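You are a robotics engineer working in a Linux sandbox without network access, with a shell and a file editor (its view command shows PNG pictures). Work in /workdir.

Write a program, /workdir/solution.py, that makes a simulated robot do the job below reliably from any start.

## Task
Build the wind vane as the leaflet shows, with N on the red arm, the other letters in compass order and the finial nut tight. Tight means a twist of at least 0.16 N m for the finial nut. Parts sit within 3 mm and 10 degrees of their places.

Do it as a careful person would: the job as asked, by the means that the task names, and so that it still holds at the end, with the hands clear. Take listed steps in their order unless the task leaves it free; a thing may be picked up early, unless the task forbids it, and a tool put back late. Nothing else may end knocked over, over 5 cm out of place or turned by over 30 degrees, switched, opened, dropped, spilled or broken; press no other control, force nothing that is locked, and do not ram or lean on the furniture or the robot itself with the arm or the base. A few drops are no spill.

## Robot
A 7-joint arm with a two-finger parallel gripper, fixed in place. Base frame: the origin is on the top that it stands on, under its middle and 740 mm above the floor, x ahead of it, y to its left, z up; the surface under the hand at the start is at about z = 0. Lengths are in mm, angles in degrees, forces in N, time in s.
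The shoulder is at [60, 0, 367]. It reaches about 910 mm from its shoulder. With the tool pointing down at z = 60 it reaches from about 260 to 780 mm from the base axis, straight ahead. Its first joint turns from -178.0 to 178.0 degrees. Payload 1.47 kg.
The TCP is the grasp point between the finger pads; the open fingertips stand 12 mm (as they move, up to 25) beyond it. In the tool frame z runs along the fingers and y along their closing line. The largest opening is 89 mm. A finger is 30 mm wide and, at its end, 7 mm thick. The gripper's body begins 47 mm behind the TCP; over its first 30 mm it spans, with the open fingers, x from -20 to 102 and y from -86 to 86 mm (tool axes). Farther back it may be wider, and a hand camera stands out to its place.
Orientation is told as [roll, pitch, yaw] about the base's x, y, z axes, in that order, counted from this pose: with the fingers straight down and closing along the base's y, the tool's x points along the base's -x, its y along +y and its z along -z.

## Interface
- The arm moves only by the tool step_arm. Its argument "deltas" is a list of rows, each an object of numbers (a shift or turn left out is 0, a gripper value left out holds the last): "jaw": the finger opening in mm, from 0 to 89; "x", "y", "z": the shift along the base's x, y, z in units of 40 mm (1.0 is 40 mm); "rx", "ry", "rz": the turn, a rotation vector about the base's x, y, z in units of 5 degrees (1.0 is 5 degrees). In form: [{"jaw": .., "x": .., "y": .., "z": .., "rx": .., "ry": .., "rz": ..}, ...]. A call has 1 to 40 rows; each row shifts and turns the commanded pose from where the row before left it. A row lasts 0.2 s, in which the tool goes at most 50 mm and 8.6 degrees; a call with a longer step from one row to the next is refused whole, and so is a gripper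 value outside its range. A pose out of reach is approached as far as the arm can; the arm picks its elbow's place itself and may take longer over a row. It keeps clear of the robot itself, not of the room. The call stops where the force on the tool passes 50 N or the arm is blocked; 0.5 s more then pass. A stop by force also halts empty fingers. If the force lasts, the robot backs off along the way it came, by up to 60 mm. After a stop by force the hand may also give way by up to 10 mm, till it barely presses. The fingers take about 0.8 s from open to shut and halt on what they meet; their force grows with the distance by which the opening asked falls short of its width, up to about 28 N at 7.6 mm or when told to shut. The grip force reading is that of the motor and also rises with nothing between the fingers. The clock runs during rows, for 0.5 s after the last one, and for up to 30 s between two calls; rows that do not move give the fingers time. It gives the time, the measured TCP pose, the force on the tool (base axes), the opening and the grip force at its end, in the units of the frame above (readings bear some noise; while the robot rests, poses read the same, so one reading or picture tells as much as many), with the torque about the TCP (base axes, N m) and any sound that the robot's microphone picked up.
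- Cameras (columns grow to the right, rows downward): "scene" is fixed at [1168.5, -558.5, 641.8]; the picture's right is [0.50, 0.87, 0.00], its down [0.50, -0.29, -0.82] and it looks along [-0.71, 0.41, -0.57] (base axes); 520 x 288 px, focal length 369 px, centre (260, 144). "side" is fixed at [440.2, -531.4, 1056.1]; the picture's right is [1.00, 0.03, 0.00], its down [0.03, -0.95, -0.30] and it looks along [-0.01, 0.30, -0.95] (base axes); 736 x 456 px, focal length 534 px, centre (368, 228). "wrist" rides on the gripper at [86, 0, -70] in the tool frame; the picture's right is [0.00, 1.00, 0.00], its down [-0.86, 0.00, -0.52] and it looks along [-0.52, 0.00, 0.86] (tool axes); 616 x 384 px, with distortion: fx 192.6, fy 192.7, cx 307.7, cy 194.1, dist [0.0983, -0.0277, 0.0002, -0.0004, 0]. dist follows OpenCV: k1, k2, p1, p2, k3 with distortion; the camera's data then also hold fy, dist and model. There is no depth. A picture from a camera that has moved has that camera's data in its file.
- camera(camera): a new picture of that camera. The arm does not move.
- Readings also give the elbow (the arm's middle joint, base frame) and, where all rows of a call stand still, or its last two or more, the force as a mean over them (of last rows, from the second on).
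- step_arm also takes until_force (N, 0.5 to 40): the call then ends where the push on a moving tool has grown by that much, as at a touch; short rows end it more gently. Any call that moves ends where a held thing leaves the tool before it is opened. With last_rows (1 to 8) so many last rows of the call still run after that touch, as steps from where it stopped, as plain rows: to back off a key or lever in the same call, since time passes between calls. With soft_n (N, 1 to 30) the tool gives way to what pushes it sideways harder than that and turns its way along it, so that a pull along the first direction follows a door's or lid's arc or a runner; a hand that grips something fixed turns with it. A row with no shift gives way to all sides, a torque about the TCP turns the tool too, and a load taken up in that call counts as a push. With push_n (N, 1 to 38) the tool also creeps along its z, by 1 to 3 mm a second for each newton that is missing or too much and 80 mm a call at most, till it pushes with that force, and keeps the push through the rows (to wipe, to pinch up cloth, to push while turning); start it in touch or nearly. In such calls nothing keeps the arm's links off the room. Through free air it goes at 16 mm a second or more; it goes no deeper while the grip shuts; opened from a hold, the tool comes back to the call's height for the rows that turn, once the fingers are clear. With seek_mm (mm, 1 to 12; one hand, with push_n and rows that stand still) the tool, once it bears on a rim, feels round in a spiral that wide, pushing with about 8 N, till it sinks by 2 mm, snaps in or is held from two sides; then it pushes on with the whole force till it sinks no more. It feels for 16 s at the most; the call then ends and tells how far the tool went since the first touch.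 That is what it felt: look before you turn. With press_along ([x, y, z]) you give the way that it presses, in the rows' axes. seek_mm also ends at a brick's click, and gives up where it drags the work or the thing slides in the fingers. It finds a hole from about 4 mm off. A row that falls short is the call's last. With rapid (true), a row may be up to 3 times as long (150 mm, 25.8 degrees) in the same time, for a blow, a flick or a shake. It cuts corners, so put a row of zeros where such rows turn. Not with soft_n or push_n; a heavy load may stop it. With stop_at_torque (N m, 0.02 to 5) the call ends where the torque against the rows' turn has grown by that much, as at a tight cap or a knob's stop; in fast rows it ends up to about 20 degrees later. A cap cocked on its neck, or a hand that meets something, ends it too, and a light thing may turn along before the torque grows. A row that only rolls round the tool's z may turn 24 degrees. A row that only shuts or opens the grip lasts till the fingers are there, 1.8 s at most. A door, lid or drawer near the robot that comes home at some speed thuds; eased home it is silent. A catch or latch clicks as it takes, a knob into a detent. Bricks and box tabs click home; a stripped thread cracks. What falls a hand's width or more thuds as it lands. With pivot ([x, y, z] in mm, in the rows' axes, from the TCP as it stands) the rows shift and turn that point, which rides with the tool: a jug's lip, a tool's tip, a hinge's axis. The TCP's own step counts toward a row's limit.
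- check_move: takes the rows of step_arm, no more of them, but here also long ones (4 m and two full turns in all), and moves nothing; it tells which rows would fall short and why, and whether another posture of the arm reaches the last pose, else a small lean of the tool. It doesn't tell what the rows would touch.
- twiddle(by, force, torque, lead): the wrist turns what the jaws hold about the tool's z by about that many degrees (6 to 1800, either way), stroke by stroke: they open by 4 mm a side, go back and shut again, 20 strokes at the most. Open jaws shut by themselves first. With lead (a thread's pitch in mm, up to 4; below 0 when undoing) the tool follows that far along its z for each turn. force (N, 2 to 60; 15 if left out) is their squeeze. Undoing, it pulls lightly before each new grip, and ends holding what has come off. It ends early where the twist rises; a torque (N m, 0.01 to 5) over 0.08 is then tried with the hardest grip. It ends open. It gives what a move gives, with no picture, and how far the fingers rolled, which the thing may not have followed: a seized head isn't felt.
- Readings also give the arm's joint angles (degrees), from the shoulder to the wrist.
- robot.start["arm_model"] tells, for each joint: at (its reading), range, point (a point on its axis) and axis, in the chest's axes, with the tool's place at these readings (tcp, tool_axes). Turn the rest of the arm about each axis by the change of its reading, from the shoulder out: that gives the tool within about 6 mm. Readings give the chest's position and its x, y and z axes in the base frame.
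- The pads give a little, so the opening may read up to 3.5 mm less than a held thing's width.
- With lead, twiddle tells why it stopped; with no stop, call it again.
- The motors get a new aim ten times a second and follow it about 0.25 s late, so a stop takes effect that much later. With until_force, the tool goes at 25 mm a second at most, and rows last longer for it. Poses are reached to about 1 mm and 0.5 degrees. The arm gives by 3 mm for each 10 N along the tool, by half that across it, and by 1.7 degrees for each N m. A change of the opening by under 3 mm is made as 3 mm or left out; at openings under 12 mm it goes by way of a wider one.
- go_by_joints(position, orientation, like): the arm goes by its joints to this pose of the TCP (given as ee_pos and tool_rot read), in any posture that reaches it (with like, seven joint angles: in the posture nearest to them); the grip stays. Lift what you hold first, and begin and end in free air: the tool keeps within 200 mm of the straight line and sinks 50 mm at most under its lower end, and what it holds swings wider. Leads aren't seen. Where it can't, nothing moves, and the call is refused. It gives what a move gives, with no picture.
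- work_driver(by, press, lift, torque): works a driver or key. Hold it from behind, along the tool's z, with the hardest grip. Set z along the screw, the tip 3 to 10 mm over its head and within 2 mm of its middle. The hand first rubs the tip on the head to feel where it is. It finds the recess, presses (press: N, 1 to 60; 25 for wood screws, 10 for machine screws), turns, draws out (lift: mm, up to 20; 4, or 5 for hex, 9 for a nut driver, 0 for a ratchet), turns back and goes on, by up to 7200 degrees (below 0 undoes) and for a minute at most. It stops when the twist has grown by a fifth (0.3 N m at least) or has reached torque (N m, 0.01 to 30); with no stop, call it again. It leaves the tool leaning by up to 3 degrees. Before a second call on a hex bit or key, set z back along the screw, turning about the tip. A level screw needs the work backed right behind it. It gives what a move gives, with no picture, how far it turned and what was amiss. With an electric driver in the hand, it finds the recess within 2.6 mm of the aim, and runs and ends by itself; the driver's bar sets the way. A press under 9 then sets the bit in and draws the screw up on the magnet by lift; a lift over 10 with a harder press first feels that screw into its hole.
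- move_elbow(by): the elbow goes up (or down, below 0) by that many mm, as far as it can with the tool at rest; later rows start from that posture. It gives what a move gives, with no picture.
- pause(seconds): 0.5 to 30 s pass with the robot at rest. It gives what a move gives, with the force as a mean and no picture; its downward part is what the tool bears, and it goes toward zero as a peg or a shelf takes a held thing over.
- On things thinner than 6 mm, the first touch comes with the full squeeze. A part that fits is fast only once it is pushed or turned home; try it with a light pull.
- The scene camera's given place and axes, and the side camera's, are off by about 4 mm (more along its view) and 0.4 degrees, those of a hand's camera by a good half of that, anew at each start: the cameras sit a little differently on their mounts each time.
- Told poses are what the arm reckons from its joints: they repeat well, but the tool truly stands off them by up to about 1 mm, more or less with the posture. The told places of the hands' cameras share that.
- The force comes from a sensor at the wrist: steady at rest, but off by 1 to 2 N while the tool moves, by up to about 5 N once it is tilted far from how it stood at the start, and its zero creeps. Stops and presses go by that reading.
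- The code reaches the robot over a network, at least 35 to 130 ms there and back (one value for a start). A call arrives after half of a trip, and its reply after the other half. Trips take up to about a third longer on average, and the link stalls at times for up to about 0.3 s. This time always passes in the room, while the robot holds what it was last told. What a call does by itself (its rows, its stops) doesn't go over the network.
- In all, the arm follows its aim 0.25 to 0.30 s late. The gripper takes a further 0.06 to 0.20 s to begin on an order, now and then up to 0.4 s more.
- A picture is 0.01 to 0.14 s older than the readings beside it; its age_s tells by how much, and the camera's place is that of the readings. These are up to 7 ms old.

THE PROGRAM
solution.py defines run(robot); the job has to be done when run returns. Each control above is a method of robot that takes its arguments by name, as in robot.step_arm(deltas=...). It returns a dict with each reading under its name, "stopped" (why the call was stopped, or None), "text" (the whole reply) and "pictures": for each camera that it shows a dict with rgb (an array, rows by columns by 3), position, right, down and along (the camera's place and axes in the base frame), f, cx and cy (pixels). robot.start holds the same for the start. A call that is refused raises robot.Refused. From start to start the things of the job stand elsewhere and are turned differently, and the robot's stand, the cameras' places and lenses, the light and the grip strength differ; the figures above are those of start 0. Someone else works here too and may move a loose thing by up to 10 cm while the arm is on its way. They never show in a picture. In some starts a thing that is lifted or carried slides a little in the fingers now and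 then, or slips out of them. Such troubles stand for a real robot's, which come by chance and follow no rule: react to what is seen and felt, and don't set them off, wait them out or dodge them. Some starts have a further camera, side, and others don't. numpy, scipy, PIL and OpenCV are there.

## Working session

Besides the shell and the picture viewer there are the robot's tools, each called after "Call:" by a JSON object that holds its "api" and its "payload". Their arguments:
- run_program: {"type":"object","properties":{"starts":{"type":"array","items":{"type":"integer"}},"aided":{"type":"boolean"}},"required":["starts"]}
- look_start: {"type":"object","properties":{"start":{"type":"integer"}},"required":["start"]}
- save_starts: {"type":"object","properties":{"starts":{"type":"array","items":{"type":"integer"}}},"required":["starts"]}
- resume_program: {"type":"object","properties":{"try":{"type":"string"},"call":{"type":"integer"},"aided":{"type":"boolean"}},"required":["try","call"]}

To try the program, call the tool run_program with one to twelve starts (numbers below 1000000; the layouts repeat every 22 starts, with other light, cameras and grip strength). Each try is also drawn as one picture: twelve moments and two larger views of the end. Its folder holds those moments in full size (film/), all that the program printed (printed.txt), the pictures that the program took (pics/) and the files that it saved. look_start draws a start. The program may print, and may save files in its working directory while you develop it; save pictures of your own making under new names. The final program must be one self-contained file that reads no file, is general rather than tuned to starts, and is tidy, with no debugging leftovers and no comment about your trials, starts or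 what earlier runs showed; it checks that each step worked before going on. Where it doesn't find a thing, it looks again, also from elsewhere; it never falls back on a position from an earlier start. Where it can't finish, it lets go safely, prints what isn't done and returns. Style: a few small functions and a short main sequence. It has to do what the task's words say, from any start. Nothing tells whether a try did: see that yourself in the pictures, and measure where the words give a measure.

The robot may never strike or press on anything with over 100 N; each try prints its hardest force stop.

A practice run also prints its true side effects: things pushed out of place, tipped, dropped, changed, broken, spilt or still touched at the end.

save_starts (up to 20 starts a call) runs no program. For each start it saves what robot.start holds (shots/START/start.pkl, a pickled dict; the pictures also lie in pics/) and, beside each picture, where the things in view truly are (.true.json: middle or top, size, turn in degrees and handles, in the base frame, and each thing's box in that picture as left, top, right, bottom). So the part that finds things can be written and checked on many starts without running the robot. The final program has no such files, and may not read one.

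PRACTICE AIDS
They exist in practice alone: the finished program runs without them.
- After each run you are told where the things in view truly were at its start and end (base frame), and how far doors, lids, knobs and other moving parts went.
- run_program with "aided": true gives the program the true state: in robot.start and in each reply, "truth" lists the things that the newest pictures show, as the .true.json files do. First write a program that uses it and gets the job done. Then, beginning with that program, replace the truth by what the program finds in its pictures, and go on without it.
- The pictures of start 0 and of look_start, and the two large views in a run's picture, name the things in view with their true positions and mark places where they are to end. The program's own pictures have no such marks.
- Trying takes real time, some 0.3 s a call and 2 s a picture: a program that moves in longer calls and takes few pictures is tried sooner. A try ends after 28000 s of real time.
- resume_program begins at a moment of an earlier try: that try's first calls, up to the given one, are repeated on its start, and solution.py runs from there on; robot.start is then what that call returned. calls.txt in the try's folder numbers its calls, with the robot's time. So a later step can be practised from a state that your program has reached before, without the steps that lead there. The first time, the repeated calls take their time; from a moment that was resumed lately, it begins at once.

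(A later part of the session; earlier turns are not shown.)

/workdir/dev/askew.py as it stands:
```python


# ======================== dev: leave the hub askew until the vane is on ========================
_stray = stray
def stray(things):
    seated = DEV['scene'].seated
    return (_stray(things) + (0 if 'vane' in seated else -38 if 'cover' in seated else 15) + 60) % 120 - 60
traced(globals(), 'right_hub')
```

Call:
{"api": "run_program", "payload": {"starts": [184,185,186,188,189,190], "aided": true}}

```text
start 184: the program ran to its end; ended at 1750 s after 992 calls; force stops 0; side effects: none; picture: runs/054_start184/film.png
truly, at the start (base frame, mm): north letter middle [279.0, 96.0, 27.0], turned 9.0 degrees; east letter middle [242.0, 272.0, 27.0], turned -63.0 degrees; south letter middle [168.0, -52.0, 27.0], turned 31.0 degrees; west letter middle [291.0, 20.0, 27.0], turned -153.0 degrees; ball bearing middle [347.0, -88.0, 5.0], turned -25.0 degrees; cup hub middle [191.0, 23.0, 11.0], turned 17.0 degrees; wind scoop middle [665.0, 193.0, 9.0], turned 164.0 degrees; wind scoop middle [729.0, 410.0, 9.0], turned -44.0 degrees; wind scoop middle [550.0, 614.0, 9.0], turned 19.0 degrees; hub cover middle [464.0, 452.0, 15.0], turned -38.0 degrees; fish vane middle [547.0, 40.0, 32.0], turned 45.0 degrees; finial nut middle [563.0, 440.0, 14.0], turned -123.0 degrees; vane rest middle [547.0, 40.0, 12.0], turned 45.0 degrees
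truly, at the end (base frame, mm): north letter middle [359.0, 276.0, 41.0], turned 46.0 degrees; east letter middle [507.0, 276.0, 41.0], turned 46.0 degrees; south letter middle [506.0, 128.0, 41.0], turned 46.0 degrees; west letter middle [358.0, 128.0, 41.0], turned -135.0 degrees; ball bearing middle [433.0, 202.0, 55.0], turned 147.0 degrees; cup hub middle [433.0, 202.0, 71.0], turned 172.0 degrees; wind scoop middle [437.0, 250.0, 85.0], turned 82.0 degrees; wind scoop middle [472.0, 173.0, 85.0], turned -38.0 degrees; wind scoop middle [388.0, 183.0, 85.0], turned -161.0 degrees; hub cover middle [433.0, 202.0, 97.0], turned 78.0 degrees; fish vane middle [424.0, 194.0, 132.0], turned 41.0 degrees; finial nut middle [433.0, 202.0, 148.0], turned -139.0 degrees; compass cross middle [433.0, 202.0, 73.0], turned 45.0 degrees; vane rest middle [546.0, 40.0, 12.0], turned 46.0 degrees; cup board middle [639.0, 325.0, 10.0], turned 43.0 degrees; leaflet middle [190.0, 444.0, 133.0], turned 40.0 degrees
The wind vane is built.

start 185: the program ran to its end; ended at 1788 s after 1010 calls; force stops 0; side effects: none; picture: runs/054_start185/film.png
truly, at the start (base frame, mm): north letter middle [698.0, -198.0, 27.0], turned -180.0 degrees; east letter middle [722.0, 114.0, 27.0], turned -134.0 degrees; south letter middle [549.0, 189.0, 27.0], turned -7.0 degrees; west letter middle [808.0, -60.0, 27.0], turned 177.0 degrees; ball bearing middle [557.0, -218.0, 5.0], turned -27.0 degrees; cup hub middle [837.0, -208.0, 11.0], turned 177.0 degrees; wind scoop middle [315.0, 133.0, 9.0], turned 21.0 degrees; wind scoop middle [408.0, -47.0, 9.0], turned -61.0 degrees; wind scoop middle [367.0, -152.0, 9.0], turned -29.0 degrees; hub cover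 middle [217.0, -159.0, 15.0], turned -65.0 degrees; fish vane middle [560.0, 141.0, 32.0], turned -179.0 degrees; finial nut middle [486.0, -218.0, 14.0], turned 118.0 degrees; leaflet middle [576.0, -373.0, 133.0], turned 175.0 degrees; cup board middle [305.0, -15.0, 10.0], turned 180.0 degrees
truly, at the end (base frame, mm): north letter middle [550.0, -140.0, 41.0], turned -179.0 degrees; east letter middle [445.0, -35.0, 41.0], turned 180.0 degrees; south letter middle [549.0, 70.0, 41.0], turned 180.0 degrees; west letter middle [654.0, -35.0, 41.0], turned -179.0 degrees; ball bearing middle [550.0, -35.0, 55.0], turned -4.0 degrees; cup hub middle [549.0, -35.0, 71.0], turned -57.0 degrees; wind scoop middle [545.0, 13.0, 85.0], turned 93.0 degrees; wind scoop middle [510.0, -63.0, 85.0], turned -147.0 degrees; wind scoop middle [593.0, -55.0, 85.0], turned -28.0 degrees; hub cover middle [549.0, -35.0, 97.0], turned -27.0 degrees; fish vane middle [560.0, -37.0, 132.0], turned 173.0 degrees; finial nut middle [550.0, -35.0, 148.0], turned -49.0 degrees; compass cross middle [550.0, -35.0, 73.0], turned 180.0 degrees; leaflet middle [576.0, -373.0, 133.0], turned 175.0 degrees; vane rest middle [561.0, 140.0, 12.0], turned -179.0 degrees; cup board middle [305.0, -15.0, 10.0], turned 180.0 degrees
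The wind vane is built.

start 186: the program ran to its end; ended at 1996 s after 1132 calls; force stops 0; side effects: none; picture: runs/054_start186/film.png
truly, at the start (base frame, mm): north letter middle [255.0, 88.0, 27.0], turned 129.0 degrees; east letter middle [225.0, -198.0, 27.0], turned -131.0 degrees; south letter middle [328.0, -178.0, 27.0], turned -84.0 degrees; west letter middle [267.0, -102.0, 27.0], turned -2.0 degrees; ball bearing middle [368.0, 292.0, 5.0], turned -109.0 degrees; cup hub middle [423.0, -139.0, 11.0], turned 134.0 degrees; wind scoop middle [541.0, 257.0, 12.0], turned -62.0 degrees; wind scoop middle [614.0, 145.0, 9.0], turned 139.0 degrees; wind scoop middle [576.0, 515.0, 9.0], turned 10.0 degrees; hub cover middle [493.0, 400.0, 15.0], turned 86.0 degrees; fish vane middle [544.0, -9.0, 32.0], turned 35.0 degrees; finial nut middle [743.0, 359.0, 14.0], turned 60.0 degrees; leaflet middle [250.0, 431.0, 133.0], turned 38.0 degrees; compass cross middle [435.0, 131.0, 73.0], turned 45.0 degrees
truly, at the end (base frame, mm): north letter middle [359.0, 205.0, 41.0], turned 45.0 degrees; east letter middle [507.0, 205.0, 41.0], turned 45.0 degrees; south letter middle [507.0, 56.0, 41.0], turned 44.0 degrees; west letter middle [359.0, 57.0, 41.0], turned 44.0 degrees; ball bearing middle [433.0, 131.0, 55.0], turned -92.0 degrees; cup hub middle [432.0, 131.0, 71.0], turned 169.0 degrees; wind scoop middle [439.0, 179.0, 85.0], turned 80.0 degrees; wind scoop middle [470.0, 100.0, 85.0], turned -42.0 degrees; wind scoop middle [387.0, 115.0, 85.0], turned -163.0 degrees; hub cover middle [433.0, 131.0, 97.0], turned 179.0 degrees; fish vane middle [424.0, 124.0, 132.0], turned 37.0 degrees; finial nut middle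 [433.0, 131.0, 148.0], turned 67.0 degrees; compass cross middle [433.0, 131.0, 73.0], turned 45.0 degrees; vane rest middle [543.0, -10.0, 12.0], turned 35.0 degrees; cup board middle [596.0, 291.0, 10.0], turned 39.0 degrees; leaflet middle [250.0, 431.0, 133.0], turned 38.0 degrees
scoop 1: it does not sit on its seat
The wind vane is built.

start 188: the program ran to its end; ended at 1894 s after 1076 calls; force stops 0; side effects: none; picture: runs/054_start188/film.png
truly, at the start (base frame, mm): north letter middle [753.0, -241.0, 27.0], turned -87.0 degrees; east letter middle [492.0, 80.0, 27.0], turned 176.0 degrees; south letter middle [743.0, -135.0, 27.0], turned -66.0 degrees; west letter middle [751.0, -86.0, 27.0], turned -22.0 degrees; ball bearing middle [619.0, -313.0, 5.0], turned 109.0 degrees; cup hub middle [876.0, -157.0, 11.0], turned 147.0 degrees; wind scoop middle [200.0, -231.0, 9.0], turned -43.0 degrees; wind scoop middle [366.0, -93.0, 9.0], turned 90.0 degrees; wind scoop middle [305.0, -72.0, 21.0], turned -83.0 degrees; hub cover middle [222.0, -393.0, 15.0], turned 132.0 degrees; fish vane middle [778.0, 52.0, 20.0], turned 8.0 degrees; finial nut middle [377.0, 10.0, 14.0], turned 68.0 degrees; cup board middle [295.0, -128.0, 10.0], turned -179.0 degrees; leaflet middle [573.0, -466.0, 133.0], turned 174.0 degrees; compass cross middle [550.0, -135.0, 73.0], turned -180.0 degrees
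truly, at the end (base frame, mm): north letter middle [550.0, -240.0, 41.0], turned 179.0 degrees; east letter middle [445.0, -135.0, 41.0], turned 179.0 degrees; south letter middle [550.0, -30.0, 41.0], turned 179.0 degrees; west letter middle [655.0, -135.0, 41.0], turned 0.0 degrees; ball bearing middle [550.0, -135.0, 55.0], turned -29.0 degrees; cup hub middle [550.0, -135.0, 71.0], turned 64.0 degrees; wind scoop middle [511.0, -163.0, 85.0], turned -146.0 degrees; wind scoop middle [594.0, -155.0, 85.0], turned -26.0 degrees; wind scoop middle [546.0, -86.0, 85.0], turned 91.0 degrees; hub cover middle [550.0, -135.0, 97.0], turned 173.0 degrees; fish vane middle [560.0, -138.0, 132.0], turned 166.0 degrees; finial nut middle [550.0, -135.0, 148.0], turned -55.0 degrees; compass cross middle [550.0, -135.0, 73.0], turned 180.0 degrees; leaflet middle [573.0, -466.0, 133.0], turned 174.0 degrees; vane rest middle [550.0, 35.0, 12.0], turned 180.0 degrees; cup board middle [295.0, -128.0, 10.0], turned -179.0 degrees
bearing: it is not where it was
bearing: it is not where it was
The wind vane is built.

start 189: the program ran to its end; ended at 1920 s after 1068 calls; force stops 0; side effects: none; picture: runs/054_start189/film.png
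truly, at the start (base frame, mm): north letter middle [734.0, -12.0, 27.0], turned 42.0 degrees; east letter middle [783.0, 346.0, 27.0], turned 156.0 degrees; south letter middle [737.0, 106.0, 27.0], turned -86.0 degrees; west letter middle [558.0, 390.0, 27.0], turned 0.0 degrees; ball bearing middle [709.0, 282.0, 5.0], turned -66.0 degrees; cup hub middle [782.0, 245.0, 11.0], turned 128.0 degrees; wind scoop middle [366.0, 230.0, 14.0], turned 12.0 degrees; wind scoop middle [556.0, 19.0, 9.0], turned 26.0 degrees; wind scoop middle [257.0, -68.0, 9.0], turned -127.0 degrees; hub cover middle [379.0, 45.0, 15.0], turned 82.0 degrees; fish vane middle [550.0, 333.0, 32.0], turned -175.0 degrees; finial nut middle [173.0, 50.0, 14.0], turned 179.0 degrees; leaflet middle [571.0, -186.0, 133.0], turned -180.0 degrees
truly, at the end (base frame, mm): north letter middle [550.0, 60.0, 41.0], turned -180.0 degrees; east letter middle [445.0, 165.0, 41.0], turned 180.0 degrees; south letter middle [550.0, 270.0, 41.0], turned 180.0 degrees; west letter middle [655.0, 165.0, 41.0], turned 0.0 degrees; ball bearing middle [550.0, 165.0, 55.0], turned -78.0 degrees; cup hub middle [550.0, 165.0, 71.0], turned -64.0 degrees; wind scoop middle [552.0, 213.0, 85.0], turned 86.0 degrees; wind scoop middle [591.0, 140.0, 85.0], turned -34.0 degrees; wind scoop middle [508.0, 142.0, 85.0], turned -154.0 degrees; hub cover middle [550.0, 165.0, 97.0], turned -7.0 degrees; fish vane middle [561.0, 165.0, 132.0], turned -180.0 degrees; finial nut middle [550.0, 165.0, 148.0], turned 158.0 degrees; compass cross middle [550.0, 165.0, 73.0], turned 180.0 degrees; vane rest middle [550.0, 333.0, 12.0], turned -175.0 degrees; leaflet middle [571.0, -186.0, 133.0], turned -180.0 degrees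; cup board middle [305.0, 185.0, 10.0], turned 180.0 degrees
bearing: it is not where it was
bearing: it is not where it was
The wind vane is built.

start 190: the program ran to its end; ended at 1680 s after 926 calls; force stops 0; side effects: none; picture: runs/054_start190/film.png
truly, at the start (base frame, mm): north letter middle [892.0, 46.0, 27.0], turned -133.0 degrees; east letter middle [803.0, -110.0, 27.0], turned 113.0 degrees; south letter middle [583.0, -235.0, 27.0], turned -26.0 degrees; west letter middle [724.0, 95.0, 27.0], turned -174.0 degrees; ball bearing middle [777.0, 98.0, 5.0], turned -109.0 degrees; cup hub middle [722.0, -164.0, 11.0], turned -167.0 degrees; wind scoop middle [283.0, 91.0, 9.0], turned 33.0 degrees; wind scoop middle [272.0, 12.0, 17.0], turned -22.0 degrees; wind scoop middle [353.0, -214.0, 9.0], turned 142.0 degrees; hub cover middle [233.0, -203.0, 15.0], turned 68.0 degrees; fish vane middle [425.0, 135.0, 32.0], turned 0.0 degrees; finial nut middle [323.0, -332.0, 14.0], turned 158.0 degrees; vane rest middle [512.0, 155.0, 12.0], turned -178.0 degrees
truly, at the end (base frame, mm): north letter middle [549.0, -140.0, 41.0], turned -180.0 degrees; east letter middle [445.0, -36.0, 41.0], turned -180.0 degrees; south letter middle [550.0, 69.0, 41.0], turned 180.0 degrees; west letter middle [654.0, -35.0, 41.0], turned 180.0 degrees; ball bearing middle [549.0, -36.0, 55.0], turned -158.0 degrees; cup hub middle [549.0, -36.0, 71.0], turned -94.0 degrees; wind scoop middle [501.0, -34.0, 85.0], turned 176.0 degrees; wind scoop middle [575.0, 6.0, 85.0], turned 56.0 degrees; wind scoop middle [573.0, -78.0, 85.0], turned -64.0 degrees; hub cover middle [549.0, -36.0, 97.0], turned 52.0 degrees; fish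 vane middle [560.0, -36.0, 132.0], turned 180.0 degrees; finial nut middle [549.0, -36.0, 148.0], turned -154.0 degrees; compass cross middle [549.0, -36.0, 73.0], turned 180.0 degrees; leaflet middle [667.0, -375.0, 133.0], turned -178.0 degrees; vane rest middle [512.0, 155.0, 12.0], turned -178.0 degrees; cup board middle [308.0, -30.0, 10.0], turned 148.0 degrees
The wind vane is built.
```

```bash
cd /workdir; for s in 184 185 186 188 189 190; do echo == $s; sed -n '/right_hub/,$p' runs/054_start$s/log.txt | grep "right_hub\|spin \|STOP\|shut\|turn_hub\|advance\|grip scoop\|!!" | cut -c1-170; done
```

```text
== 184
 1304    right_hub
 1304     grip scoop 2 Hold(w36 c11 skew0)
 1320      shut 35.5 F [-0.1  0.   0.8] lean 11
 1321     turn_hub Hold(w36 c11 skew0)
 1322      STOP stopped in row 2: the force on the tool changed by as much as was asked; the commanded pose now lies on the row's line, as far along as the tool got [364.
 1341     spin hub [ 0.   0.1 -0.3] err[0.3 0.2 0.2][ 0. -1.] yaw on cross 10
 1341  advance vane
 1369    shut 19.9 F [ 0.4 -0.3  1. ] lean 1
 1439     spin hub [ 0.1 -0.   0.5] err[-0.2  0.5 -0.1][ 0. -1.] yaw on cross 10
 1439     spin vane [ 0.6 -0.3 -0.1] err[1.1 1.7 0.3][ 1. -0. -0.] yaw on cross -0
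 1439    right_hub
 1439     grip scoop 2 Hold(w36 c11 skew0)
 1457      shut 35.5 F [0.  0.1 0.6] lean 11
 1458     turn_hub Hold(w36 c11 skew0)
 1460      STOP stopped in row 5: the force on the tool changed by as much as was asked; the commanded pose now lies on the row's line, as far along as the tool got [364.
 1479     spin hub [0.  0.1 0.7] err[-0.2  0.1 -0.3][ 0. -2.] yaw on cross 5
 1479     spin vane [-0.3 -0.3 -4.1] err[ 1.6  2.2 -0.3][ 1. -1. -0.] yaw on cross -4
 1479  advance nut
 1515    shut 27.9 F [0.2 0.4 0. ] lean 1
 1712     STOP the twist at the wrist rose to the torque asked for [432.1 202.  159.9] [ 0.6  0.5 -0.3] 41.6
 1727      spin hub [ 0.  -0.1  1.2] err[-0.1  0.4 -0.1][ 0. -1.] yaw on cross 6
 1727      spin vane [ 0.1  0.2 -0.1] err[ 1.7  1.8 -0.3][ 1. -0. -0.] yaw on cross -4
== 185
 1326    right_hub
 1326     grip scoop 2 Hold(w36 c11 skew0)
 1345      shut 35.9 F [-0.1 -0.5  1.2] lean 10
 1346     turn_hub Hold(w36 c11 skew0)
 1360     spin hub [0.  0.1 0.3] err[-0.2  0.2  1.4][ 0. -0.] yaw on cross 11
 1360  advance vane
 1390    shut 19.9 F [ 0.  -0.6  1.1] lean 1
 1466     spin hub [ 0.1 -0.1 -1.5] err[-0.2 -0.1  1.5][ 0. -2.] yaw on cross 9
 1466     spin vane [ 0.   0.5 -0.4] err[-1.5 -0.4  0.7][-0.  1. -0.] yaw on cross -0
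 1466    right_hub
 1466     grip scoop 2 Hold(w36 c11 skew0)
 1487      shut 35.5 F [ 1.9 -1.7  1.4] lean 10
 1488     turn_hub Hold(w36 c11 skew0)
 1504     spin hub [-0.   0.1  1.3] err[-0.4  0.   1.1][ 0. -2.] yaw on cross 1
 1504     spin vane [-0.2  0.  -7.1] err[-2.2  0.6  0.5][-0.  1.  1.] yaw on cross -7
 1504  advance nut
 1534    shut 28.5 F [-0.2 -0.6  1.1] lean 1
 1749     STOP the twist at the wrist rose to the torque asked for [549.4 -34.4 161.5] [-0.3 -0.9  1.1] 42.1
 1766      spin hub [ 0.  -0.1 -0.2] err[ 0.2 -0.3  0.9][ 0. -2.] yaw on cross 1
 1766      spin vane [ 0.  -0.   0.3] err[-0.9  0.4  0.3][-0.  1. -0.] yaw on cross -7
== 186
 1487    right_hub
 1487     grip scoop 3 Hold(w36 c11 skew0)
 1503      shut 36.0 F [ 0.2 -0.2 -0.1] lean 10
 1504     turn_hub Hold(w36 c11 skew0)
 1524     spin hub [-0.1  0.1 -1.7] err[ 0.2 -0.4  0.9][ 0. -1.] yaw on cross 129
 1524  advance vane
 1554    shut 20.0 F [-0.3 -0.2 -0.2] lean 1
 1622     spin hub [ 0.1 -0.   0.3] err[ 0.3 -0.4  0.4][ 0. -1.] yaw on cross 129
 1622     spin vane [ 0.4 -0.4 -0. ] err[1.7 0.6 0.4][ 0. -0. -0.] yaw on cross -0
 1622    right_hub
 1622     grip scoop 3 Hold(w36 c11 skew0)
 1639      shut 35.6 F [0.3 0.3 1.3] lean 10
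 1640     turn_hub Hold(w36 c11 skew0)
 1663     spin hub [-0.  -0.1  0.7] err[ 0.  -0.8  0.7][ 0. -3.] yaw on cross 121
 1663     spin vane [-1.2 -0.5 -8.5] err[2.  1.1 0.5][-1. -1. -0.] yaw on cross -8
 1663  advance nut
 1697    shut 27.6 F [-0.7 -0.2  0.5] lean 20
 1733  advance nut
 1760    shut 28.0 F [-0.6 -0.1  1.8] lean 0
 1962     STOP the twist at the wrist rose to the torque asked for [432.6 130.9 160. ] [-0.2 -0.3 -0.2] 41.6
 1976      spin hub [0.  0.1 1.5] err[ 0.9 -0.2  0.3][ 0. -2.] yaw on cross 122
 1976      spin vane [1.3 0.5 0.7] err[ 1.4  1.1 -0.1][ 1. -0.  0.] yaw on cross -8
== 188
 1440    right_hub
 1440     grip scoop 2 Hold(w36 c11 skew0)
 1458      shut 36.0 F [ 0.8 -0.7  0.2] lean 11
 1459     turn_hub Hold(w36 c11 skew0)
 1472     spin hub [-0.   0.1  0.3] err[-0.6  0.9 -0.2][ 0. -2.] yaw on cross 136
 1472  advance vane
 1498    shut 20.2 F [-0.2 -0.6  0. ] lean 9
 1578     spin hub [-0.2 -0.1  0.3] err[-0.1  0.7  0.8][ 1. -1.] yaw on cross 136
 1578     spin vane [-0.   0.5 -0.3] err[-1.1  0.3 -0.1][-0.  1. -0.] yaw on cross -0
 1578    right_hub
 1578     grip scoop 3 Hold(w36 c11 skew0)
 1595      shut 35.6 F [ 0.  -0.4  0.2] lean 10
 1596     turn_hub Hold(w36 c11 skew0)
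 1620     spin hub [-0.   0.   0.5] err[-1.1  1.2 -0.2][ 0. -3.] yaw on cross 120
 1620     spin vane [  0.2  -0.1 -13.8] err[-2.1  0.9 -1. ][-0.  1. -0.] yaw on cross -14
 1620  advance nut
 1653    shut 27.7 F [ 0.1 -0.7 -0.1] lean 0
 1859     STOP the twist at the wrist rose to the torque asked for [ 548.7 -133.6  161.1] [ 0.3 -0.9 -0.4] 42.1
 1874      spin hub [ 0.1 -0.1  0.7] err[-1.2  0.4 -1.1][ 0. -3.] yaw on cross 121
 1874      spin vane [ 0.  -0.  -0.1] err[-1.7  1.2 -1.3][-0.  1. -0.] yaw on cross -14
== 189
 1426    right_hub
 1426     grip scoop 2 Hold(w36 c11 skew0)
 1442      shut 36.0 F [-1.  -2.  -0.7] lean 11
 1443     turn_hub Hold(w36 c11 skew0)
 1446      STOP stopped in row 9: the force on the tool changed by as much as was asked; the commanded pose now lies on the row's line, as far along as the tool got [482.
 1466     spin hub [0.  0.1 0.4] err[-0.3 -0.2  0.3][0. 0.] yaw on cross 116
 1466  advance vane
 1500    shut 20.1 F [ 1.  -0.5 -0.7] lean 1
 1573     spin hub [-0.  -0.1 -0.2] err[ 0.3 -0.1  1.5][ 0. -0.] yaw on cross 116
 1573     spin vane [0.  0.6 0.1] err[-1.8 -0.4  0.6][0. 1. 0.] yaw on cross 0
 1573    right_hub
 1573  advance nut
 1608    shut 28.1 F [-0.5  1.2 -2.3] lean 40
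 1647  advance nut
 1676    shut 28.1 F [ 1.  -0.6 -1.3] lean 1
 1880     STOP the twist at the wrist rose to the torque asked for [550.  165.5 162.3] [ 0.6 -0.9 -2. ] 41.9
 1899      spin hub [ 0.  0. -0.] err[0.9 0.3 0.4][ 0. -0.] yaw on cross 116
 1899      spin vane [-0.  -0.1 -0. ] err[-1.3 -0.1  0.3][-0.  1.  0.] yaw on cross 0
== 190
 1212    right_hub
 1212     grip scoop 3 Hold(w36 c13 skew0)
 1233      shut 35.9 F [-0.5  1.5  0.8] lean 18
 1234     turn_hub Hold(w36 c13 skew0)
 1240      STOP stopped in row 26: the force on the tool changed by as much as was asked; the commanded pose now lies on the row's line, as far along as the tool got [597
 1255     spin hub [ 0.  -0.  -0.8] err[ 0.3 -0.7  1.5][ 0. -1.] yaw on cross -34
 1255  advance vane
 1285    shut 20.0 F [-0.2  1.6  0.7] lean 1
 1366     spin hub [-0.  -0.  -0.1] err[ 0.5 -1.5  1.3][ 0. -1.] yaw on cross -35
 1366     spin vane [-0.   0.4 -0.2] err[-1.1 -1.6  0.8][-0.  0. -0.] yaw on cross -0
 1366    right_hub
 1366     grip scoop 1 Hold(w36 c11 skew0)
 1388      shut 35.6 F [0.  1.4 0.6] lean 10
 1389     turn_hub Hold(w36 c11 skew0)
 1402     spin hub [ 0.1  0.1 -0.1] err[ 0.1 -1.7  0.4][ 0. -1.] yaw on cross -35
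 1402     spin vane [ 0.1  0.2 -0. ] err[-1.5 -0.9 -0.4][-0.  1. -0.] yaw on cross -0
 1402  advance nut
 1430    shut 28.4 F [0.  1.5 0.5] lean 0
 1642     STOP the twist at the wrist rose to the torque asked for [548.7 -35.8 158.9] [-0.4  1.1 -0.2] 42.4
 1658      spin hub [ 0.  -0.1  0.4] err[ 0.  -0.4  1.4][ 0. -0.] yaw on cross -34
 1658      spin vane [ 0.  -0.1 -0. ] err[-1.6 -0.5  0.3][-0.  1. -0.] yaw on cross -0
```

```bash
cd /workdir; md5sum solution.py runs/053_start200/solution.py /tmp/final_a.py; ls; ls src /tmp/src_053; diff -r /tmp/src_053 src
```

```text
30c42c15f19f74bd911c0852050cedbf  solution.py
b6192225667dd92dc838206360526830  runs/053_start200/solution.py
b6192225667dd92dc838206360526830  /tmp/final_a.py
dev
pics
runs
shots
solution.py
src
start0
/tmp/src_053:
00_head.py
10_shapes.py
20_reach.py
30_grips.py
35_seats.py
40_arm.py
45_viewpoints.py
50_fit.py
55_search.py
60_scene.py
70_steps.py
90_run.py

src:
00_head.py
10_shapes.py
20_reach.py
30_grips.py
35_seats.py
40_arm.py
45_viewpoints.py
50_fit.py
55_search.py
60_scene.py
70_steps.py
90_run.py
diff -r /tmp/src_053/35_seats.py src/35_seats.py
5c5,6
< STEPS = ['N', 'E', 'W', 'S', 'bearing', 'hub', 'scoop 1', 'scoop 2', 'scoop 3', 'cover', 'vane', 'nut']
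---
> SCOOPS = ['scoop 1', 'scoop 2', 'scoop 3']
> STEPS = ['N', 'E', 'W', 'S', 'bearing', 'hub', *SCOOPS, 'cover', 'vane', 'nut']
47a49,72
> 
> 
> def stray(things):
>     """How far the hub, which spins freely, has to turn to stand as in the leaflet."""
>     return min(turn_between(things['hub'], seats(things, 'hub'))[:, 2], key=abs)
> 
> 
> def turning_path(things, hold, tool):
>     """The way on of a hand that holds a scoop and turns the hub right. None without room for it."""
>     end = things['hub'] @ yawed(stray(things)) @ inverse(things['hub']) @ tool
>     path = tool, end, backed(end, HOVER)
>     return path if passable(Space(without(things, 'hub', *SCOOPS)), hold, path) else None
> 
> 
> def turning_grips(things):
>     """Scoops on the hub by which it can be turned right, each with a hold and the hand's path."""
>     for name in SCOOPS:
>         space = Space(without(things, name))
>         options = usable(space, holds('scoop'), things[name])
>         for row in np.argsort(options.cost)[:120:4]:
>             hold, tool = some(options, row), things[name] @ options.tool[row]
>             if passable(space, hold, (backed(tool, HOVER), tool)) and (path := turning_path(things, hold, tool)):
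>                 yield hold.cost, name, hold, (backed(tool, HOVER), *path)
>                 break
diff -r /tmp/src_053/55_search.py src/55_search.py
202c202
< LOOKALIKES = [[['board'], ['rest']], [['N'], ['vane'], ['nut'], ['scoop 1', 'scoop 2', 'scoop 3']],
---
> LOOKALIKES = [[['board'], ['rest']], [['N'], ['vane'], ['nut'], SCOOPS],
diff -r /tmp/src_053/70_steps.py src/70_steps.py
8c8
< def grip(scene, name, hold):
---
> def grip(scene, name, hold, path=None):
11c11
<     path = pick_path(Space(without(scene.things, name)), name, hold, lying)
---
>     path = path or pick_path(Space(without(scene.things, name)), name, hold, lying)
198c198
<     """Turns the hub, which spins freely, by the scoop in the hand to stand as in the leaflet. Returns the motion."""
---
>     """Turns the hub by the scoop in the hand to stand as in the leaflet. Returns the motion."""
200,204c200,201
<     stray = min(turn_between(hub, seats(scene.things, 'hub'))[:, 2], key=abs)
<     end = hub @ yawed(stray) @ inverse(hub) @ start
<     fixed = without(scene.things, 'hub', *[name for name in STEPS if carrier(name) == 'hub'])
<     if abs(stray) > 3 and not arm.slipped() and passable(Space(fixed), hold, (start, end, backed(end, HOVER))):
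<         arm.orbit(hub[:3, 3], stray)
---
>     if abs(stray(scene.things)) > 3 and not arm.slipped() and turning_path(scene.things, hold, start):
>         arm.orbit(hub[:3, 3], stray(scene.things))
208a206,216
> def right_hub(scene):
>     """Takes hold of a scoop again and turns the hub back, if it has spun away."""
>     if {*SCOOPS} <= {*scene.seated} and abs(stray(scene.things)) > 7 and (grips := [*turning_grips(scene.things)]):
>         _, name, hold, path = min(grips)
>         grip(scene, name, hold, path)
>         scene.arm.tare()
>         turn_hub(scene, hold)
>         release(scene, name, hold, scene.things[name])
>         scene.review(middle_of('hub', scene.things['hub']))
> 
> 
216a225,226
>     if name in ('cover', 'vane'):
>         right_hub(scene)
```

```bash
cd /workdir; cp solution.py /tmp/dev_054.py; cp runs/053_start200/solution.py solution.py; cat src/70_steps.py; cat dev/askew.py
```

```text
# ---------------------------------------------------------------- handling the parts

TOUCH = 1.6


def grip(scene, name, hold, path=None):
    """Shuts the jaws on a part. Returns the hold as it has turned out, and the poses that lift the part."""
    arm, lying = scene.arm, on_top(name, scene.things[name])
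    path = path or pick_path(Space(without(scene.things, name)), name, hold, lying)
    arm.jaws(hold.opening)
    arm.travel(Space(scene.things), hand_balls(hold.opening), *path)
    if not scene.refit([scene.picture()], name, NEARLY):
        raise Trouble('it is not where it was')
    above, tool, *lift = scene.things[name] @ inverse(lying) @ path
    stopped = arm.move(backed(tool, 25), 10, until_force=6) or arm.move(tool, 3, until_force=6)
    blocked = stopped and gap(arm.tool, tool)[0] > 2.5 or arm.jaws(0)
    if blocked or not 0.75 * hold.width - 1 < arm.opening < hold.width + 4:
        FAILED_GRIPS.append(tool)
        arm.jaws(hold.opening)
        arm.move(above)
        raise Trouble('the hand met something' if blocked else 'the jaws missed it')
    return hold._replace(tool=hold.tool @ pose((inverse(tool) @ arm.tool)[:3, 3] * (1, 0, 1))), lift


def pick(scene, name, hold):
    """Takes a part up, and returns the hold as it has turned out."""
    hold, lift = grip(scene, name, hold)
    del scene.things[name]
    for goal in lift:
        scene.arm.move(goal, 8, until_force=12)
    return hold


def carry(scene, name, plan, above):
    """Brings the held part to the loft above its place, which it first meets at that height."""
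    arm, tool = scene.arm, plan.place @ plan.hold.tool
    loads = [load_balls(name, inverse(tool) @ shifted(plan.place, -sag * Z)) for sag in (0, SAG)]
    shape = np.vstack([hand_balls(plan.hold.width), *loads])
    if not arm.empty():
        arm.travel(Space(scene.things), shape, *place_path(tool, above + LOFT),
                   peril=partial(peril_of_fall, scene.things['cross']))
    if arm.empty():
        raise Trouble('it slipped out')


def seen_in_hand(scene, view, name, hold):
    """Guesses at the held part's pose in the tool's frame: first as it was gripped, and then slid, swung or turned."""
    tool, across = scene.arm.tool, scene.arm.tool[:3, 1]
    gripped, down = tool @ inverse(hold.tool), unit(across * across[2] - Z)
    sight = middle_of(name, gripped) - view.camera[:3, 3]
    maps, unlikely = [evidence(view, COLOURS[kind(name)], scene.things)], 0.1 if kind(name) == 'scoop' else 0.05

    def fitted(T, third, doubt, handicap, about=None):
        aside = unit(np.cross(across, third))
        axes = np.column_stack([aside, across, np.cross(aside, across)])
        T, share = fit([view], name, T, scene.things, doubt, 5, axes, about)
        return Guess(share + 0.4 * likeness([view], maps, kind(name), T[None])[0] - handicap, name, inverse(tool) @ T)

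    unmoved = fitted(gripped, sight, (1.5, 0.5, 0.15, 1, 3, 1), 0)
    guesses = [unmoved._replace(score=max(unmoved.score, FAINT))]
    for sag in range(3, SAG + 8, 3):
        guesses.append(fitted(shifted(gripped, sag * down), down, (0.3, 0.5, 3, 1, 0.7, 1), unlikely))
    for sag, swing in product((0, 5, 10), (12, -12, 25, -25)):
        swung = shifted(tool, sag * down) @ pose(18 * Z, spin(1, swing)) @ pose(-18 * Z) @ inverse(hold.tool)
        guesses.append(fitted(swung, sight, (2, 0.5, 0.7, 1, 4, 1), 2.4 * unlikely))
    if kind(name) == 'scoop' and hold.width > 30:
        cup = apply(gripped, CUP_MIDDLE[None])[0]
        for turn in range(-16, 13, 4):
            turned = twisted(gripped, np.r_[0, 0, 0, turn * gripped[:3, 2]], cup)
            guesses.append(fitted(turned, sight, (1, 0.5, 0.15, 0.3, 3, 4), 0.05, cup))
    return guesses


def lower(arm, goal, rims, slack):
    """Feels the tool down to a goal, slowly at the rims (heights above it); a caught part gives way or circles.

    Tells whether the part got there but for the slack, or else out of the fingers."""
    circles, sidesteps = 2 * len(rims), 6
    for _ in range(80):
        miss, force = (goal - arm.tool)[:3, 3], arm.push()
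        left, caught = -miss[2], force[2] > TOUCH
        if left < (slack if caught else 0.3) or arm.slipped():
            return True
        if not caught:
            step = np.clip(min(left - rim - 2.5 for rim in (*rims, 0) if left > rim - 6), 0.9, 8)
            free = left > max(rims) + 0.5 and norm(force[:2]) < TOUCH
            aside = 0.7 * miss[:2] if free else 0.15 * force[:2]
            arm.nudge(*[np.r_[aside, -step] / 2] * 2)
        elif sidesteps and norm(force[:2]) > max(0.6 * force[2], 1.3):
            arm.nudge(0.25 * force * (1, 1, 0))
            sidesteps -= 1
        elif circles:
            arm.circle(1.7 - 0.6 * (circles % 2 == 0))
            circles -= 1
        else:
            break
    return False


def touch_down(arm, goal, within):
    """Lowers the tool to a goal, slowly within some height above it. Tells whether the held part touched on the way."""
    arm.tare()
    lower(arm, goal, np.arange(0, within + 1, 5), np.inf)
    return arm.push()[2] > TOUCH


def sounded(arm, guesses, rim):
    """Feels how far the held part has slid down, by setting it on a rim. Returns its pose in the tool's frame."""
    arm.move(shifted(rim @ inverse(best(guesses).pose), 5 * Z), 4, until_force=6)
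    depth = (arm.tool @ guesses[0].pose - rim)[2, 3] + 4
    if touch_down(arm, shifted(arm.tool, -depth * Z), depth):
        misses = [(rim - arm.tool @ found.pose)[2, 3] - 0.5 for found in guesses]
        guesses = [Guess(score - 0.04 * abs(miss), name, held @ pose(miss * (arm.tool @ held)[2, :3]))
                   for (score, name, held), miss in zip(guesses, misses)]
    else:
        guesses = guesses[:1]
    arm.nudge(3 * Z, 3 * Z)
    return best(guesses).pose


def press(arm, goal, most):
    """Pushes the tool down to a goal with at most that force. Once in touch, it gives way sideways."""
    step = 0.8
    for _ in range(80):
        miss, force = (goal - arm.tool)[:3, 3], arm.push()
        if miss[2] > -0.2 or force[2] > most:
            break
        aside = 0.15 * force[:2] + 0.5 * miss[:2] * (norm(force) < TOUCH)
        arm.nudge(*[np.r_[aside, -step] / 2] * 2)
        left = (arm.tool - goal)[2, 3]
        step = np.clip(min(1.5 * (-miss[2] - left), left - 3), 0.9, 4)


def release(scene, name, hold, T):
    scene.arm.jaws(hold.opening)
    scene.things[name] = T
    scene.arm.move(backed(scene.arm.tool, HOVER), 10, until_force=8)


def set_down(scene, name, plan):
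    """Lays the held part on the bench."""
    arm = scene.arm
    carry(scene, name, plan, 0)
    held = best(seen_in_hand(scene, scene.picture(), name, plan.hold)).pose
    tool = plan.place @ plan.hold.tool
    sag = apply(plan.place, surface(name))[:, 2].min() - apply(tool @ held, surface(name))[:, 2].min()
    touch_down(arm, shifted(tool, min(sag, 0) * Z), abs(sag) + 5)
    release(scene, name, plan.hold, on_top(name, arm.tool @ held))


def line_up(scene, name, plan, above, in_doubt=False):
    """Brings the held part just above its place, by one picture of both. Returns the place and the tool's goal."""
    arm, on_carrier = scene.arm, inverse(scene.things[carrier(name)]) @ plan.place
    carry(scene, name, plan, above)
    view = scene.picture()
    guesses = seen_in_hand(scene, view, name, plan.hold)
    held = best(guesses).pose
    scene.follow_carrier(view, name, arm.tool @ held, plan.place)
    place = scene.things[carrier(name)] @ on_carrier
    if in_doubt or (place @ inverse(held) - place @ plan.hold.tool)[2, 3] > 3:
        held = sounded(arm, guesses, place @ pose((0, 5, above)))
    goal = place @ inverse(held)
    if not arm.holds(plan.hold) or Space(scene.things).room(goal, hand_balls(plan.hold.width)) < -1:
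        raise Trouble('it has slid too far in the hand')
    arm.move(shifted(goal, (above + 5) * Z), 4, until_force=6)
    return place, goal


def feel_on(scene, name, plan, rims, slack, beyond=0):
    """Lowers the held part to its place, which it returns.

    If it stays on the rim, it is tried a little aside; if it stays lower down, it is lined up anew."""
    arm = scene.arm
    for turns, in_doubt in (((0, 1, 2), False), ((0, 3, 4), True), ((5, 6, 7), True)):
        place, goal = line_up(scene, name, plan, rims[0], in_doubt)
        plan = plan._replace(place=place)
        arm.tare()
        for turn in turns:
            aim = shifted(goal, 1.2 * np.sqrt(turn) * spin(2, 137.5 * turn) @ X)
            if turn:
                arm.move(shifted(aim, (rims[0] + 4) * Z), 2, until_force=6)
            if lower(arm, shifted(aim, -beyond * Z), np.add(rims, beyond), slack + beyond):
                return place
            depth = rims[0] - (arm.tool - goal)[2, 3]
            arm.nudge(2 * Z, 2 * Z)
            if depth > 4.5:
                break
        if not arm.slipped():
            arm.move(shifted(arm.tool, (depth + LOFT - 4) * Z), 4)
        if arm.slipped():
            return place
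    raise Trouble('it does not go on')


def turn_hub(scene, hold):
    """Turns the hub by the scoop in the hand to stand as in the leaflet. Returns the motion."""
    arm, hub, start = scene.arm, scene.things['hub'], scene.arm.tool
    if abs(stray(scene.things)) > 3 and not arm.slipped() and turning_path(scene.things, hold, start):
        arm.orbit(hub[:3, 3], stray(scene.things))
        scene.put('hub', hub @ yawed(turn_between(start, arm.tool)[2]))
    return scene.things['hub'] @ inverse(hub)


def right_hub(scene):
    """Takes hold of a scoop again and turns the hub back, if it has spun away."""
    if {*SCOOPS} <= {*scene.seated} and abs(stray(scene.things)) > 7 and (grips := [*turning_grips(scene.things)]):
        _, name, hold, path = min(grips)
        grip(scene, name, hold, path)
        scene.arm.tare()
        turn_hub(scene, hold)
        release(scene, name, hold, scene.things[name])
        scene.review(middle_of('hub', scene.things['hub']))


def slide_on(scene, name, plan):
    """Slides the held part onto its tab, its peg or the mast, and lets go."""
    above = entry(name)
    place = feel_on(scene, name, plan, [above, above - THREAD] if name in HEIGHTS else [above], 3.3)
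    if carrier(name) == 'hub':
        place = turn_hub(scene, plan.hold) @ place
    release(scene, name, plan.hold, place)
    scene.confirm(name, place)
    if name in ('cover', 'vane'):
        right_hub(scene)


def fork(mast, yaw, tilt, height):
    """The tool's pose with its fingers on both sides of the mast and their lowest corners at a height."""
    R = spin(2, yaw) @ DOWN @ spin(1, tilt)
    return pose((*mast[:2], height + 3.5) - R @ (-12.5 * np.sign(R[2, 0]) * (tilt != 0), 0, tip(FORK) - 3.5), R)


def fork_path(scene):
    """Tool poses for pushing the bearing down: flat as far as the mast's tip allows, and tilted for the rest."""
    space, mast, foot = Space(without(scene.things, 'bearing')), scene.things['cross'][:3, 3], MAST_FOOT + 10
    paths = [[fork(mast, yaw, *stage) for stage in ((0, MAST_TOP + 22), (0, foot + 24), (0, foot + 29),
                                                    (tilt, foot + 29), (tilt, foot - 2))]
             for yaw in range(0, 360, 20) for tilt in (40, -40)]
    paths = [path for path in paths if space.room(np.array(path), hand_balls(FORK)).min() > 1]
    costs = [min(space.ways(*path)[1], default=np.inf) + 0.1 * gap(path[0], scene.arm.tool)[1]
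             + pose_cost(path[-1], FORK) for path in paths]
    if min(costs, default=np.inf) == np.inf:
        raise Trouble('no room to press it down')
    return paths[np.argmin(costs)]


def press_bearing(scene):
    """Pushes the bearing down the mast with the fingertips."""
    arm, path = scene.arm, fork_path(scene)
    arm.jaws(FORK)
    arm.travel(Space(scene.things), hand_balls(FORK), *path)
    for start, goal in (path[:2], path[3:]):
        arm.move(start, 10)
        arm.tare()
        press(arm, goal, 41)
        left = (arm.tool - goal)[2, 3]
        arm.nudge(*[3 * Z] * 5)
        if left > 5:
            break
    arm.jaws(30)
    arm.move(backed(arm.tool, HOVER), 10, until_force=8)
    scene.confirm('bearing', seats(scene.things, 'bearing')[0])


def fit_bearing(scene, name, plan):
    """Starts the tight bearing on the mast, and then presses it home."""
    arm = scene.arm
    place, goal = line_up(scene, name, plan, 3)
    arm.tare()
    for radius in (1, 1.7, 2.4):
        press(arm, shifted(goal, -2 * Z), 3.5)
        arm.circle(radius)
    press(arm, shifted(goal, -5 * Z), 14)
    release(scene, name, plan.hold, place)
    press_bearing(scene)


def tighten_nut(scene, hold):
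    """Turns the gripped nut tight. After each turn the pads are set so low that they cover it all the way down."""
    arm, seat = scene.arm, seats(scene.things, 'nut')[0]
    low = (*arm.tool[:2, 3], seat[2, 3] + 3 + tip(hold.width))
    for _ in range(10):
        stop = arm.note(arm.robot.twiddle(by=360, force=15, torque=NUT_TORQUE, lead=NUT_LEAD)) or ''
        if 'torque asked for' in stop or arm.empty():
            break
        arm.move(pose(low, spin(2, heading(-arm.tool[:3, 0])) @ DOWN), 3, until_force=6)
    release(scene, 'nut', hold, seat)
    if 'torque asked for' not in stop:
        scene.lose('nut', seat[:3, 3])
        raise Trouble('it does not get tight')
    scene.confirm('nut', seat)


def screw_on_nut(scene, name, plan):
    """Sets the nut on the thread and turns it tight."""
    feel_on(scene, name, plan, [3], 1.2, beyond=2)
    if not scene.arm.holds(plan.hold):
        raise Trouble('it slipped out')
    tighten_nut(scene, plan.hold)


# ======================== dev: leave the hub askew until the vane is on ========================
_stray = stray
def stray(things):
    seated = DEV['scene'].seated
    return (_stray(things) + (0 if 'vane' in seated else -38 if 'cover' in seated else 15) + 60) % 120 - 60
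traced(globals(), 'right_hub')
```

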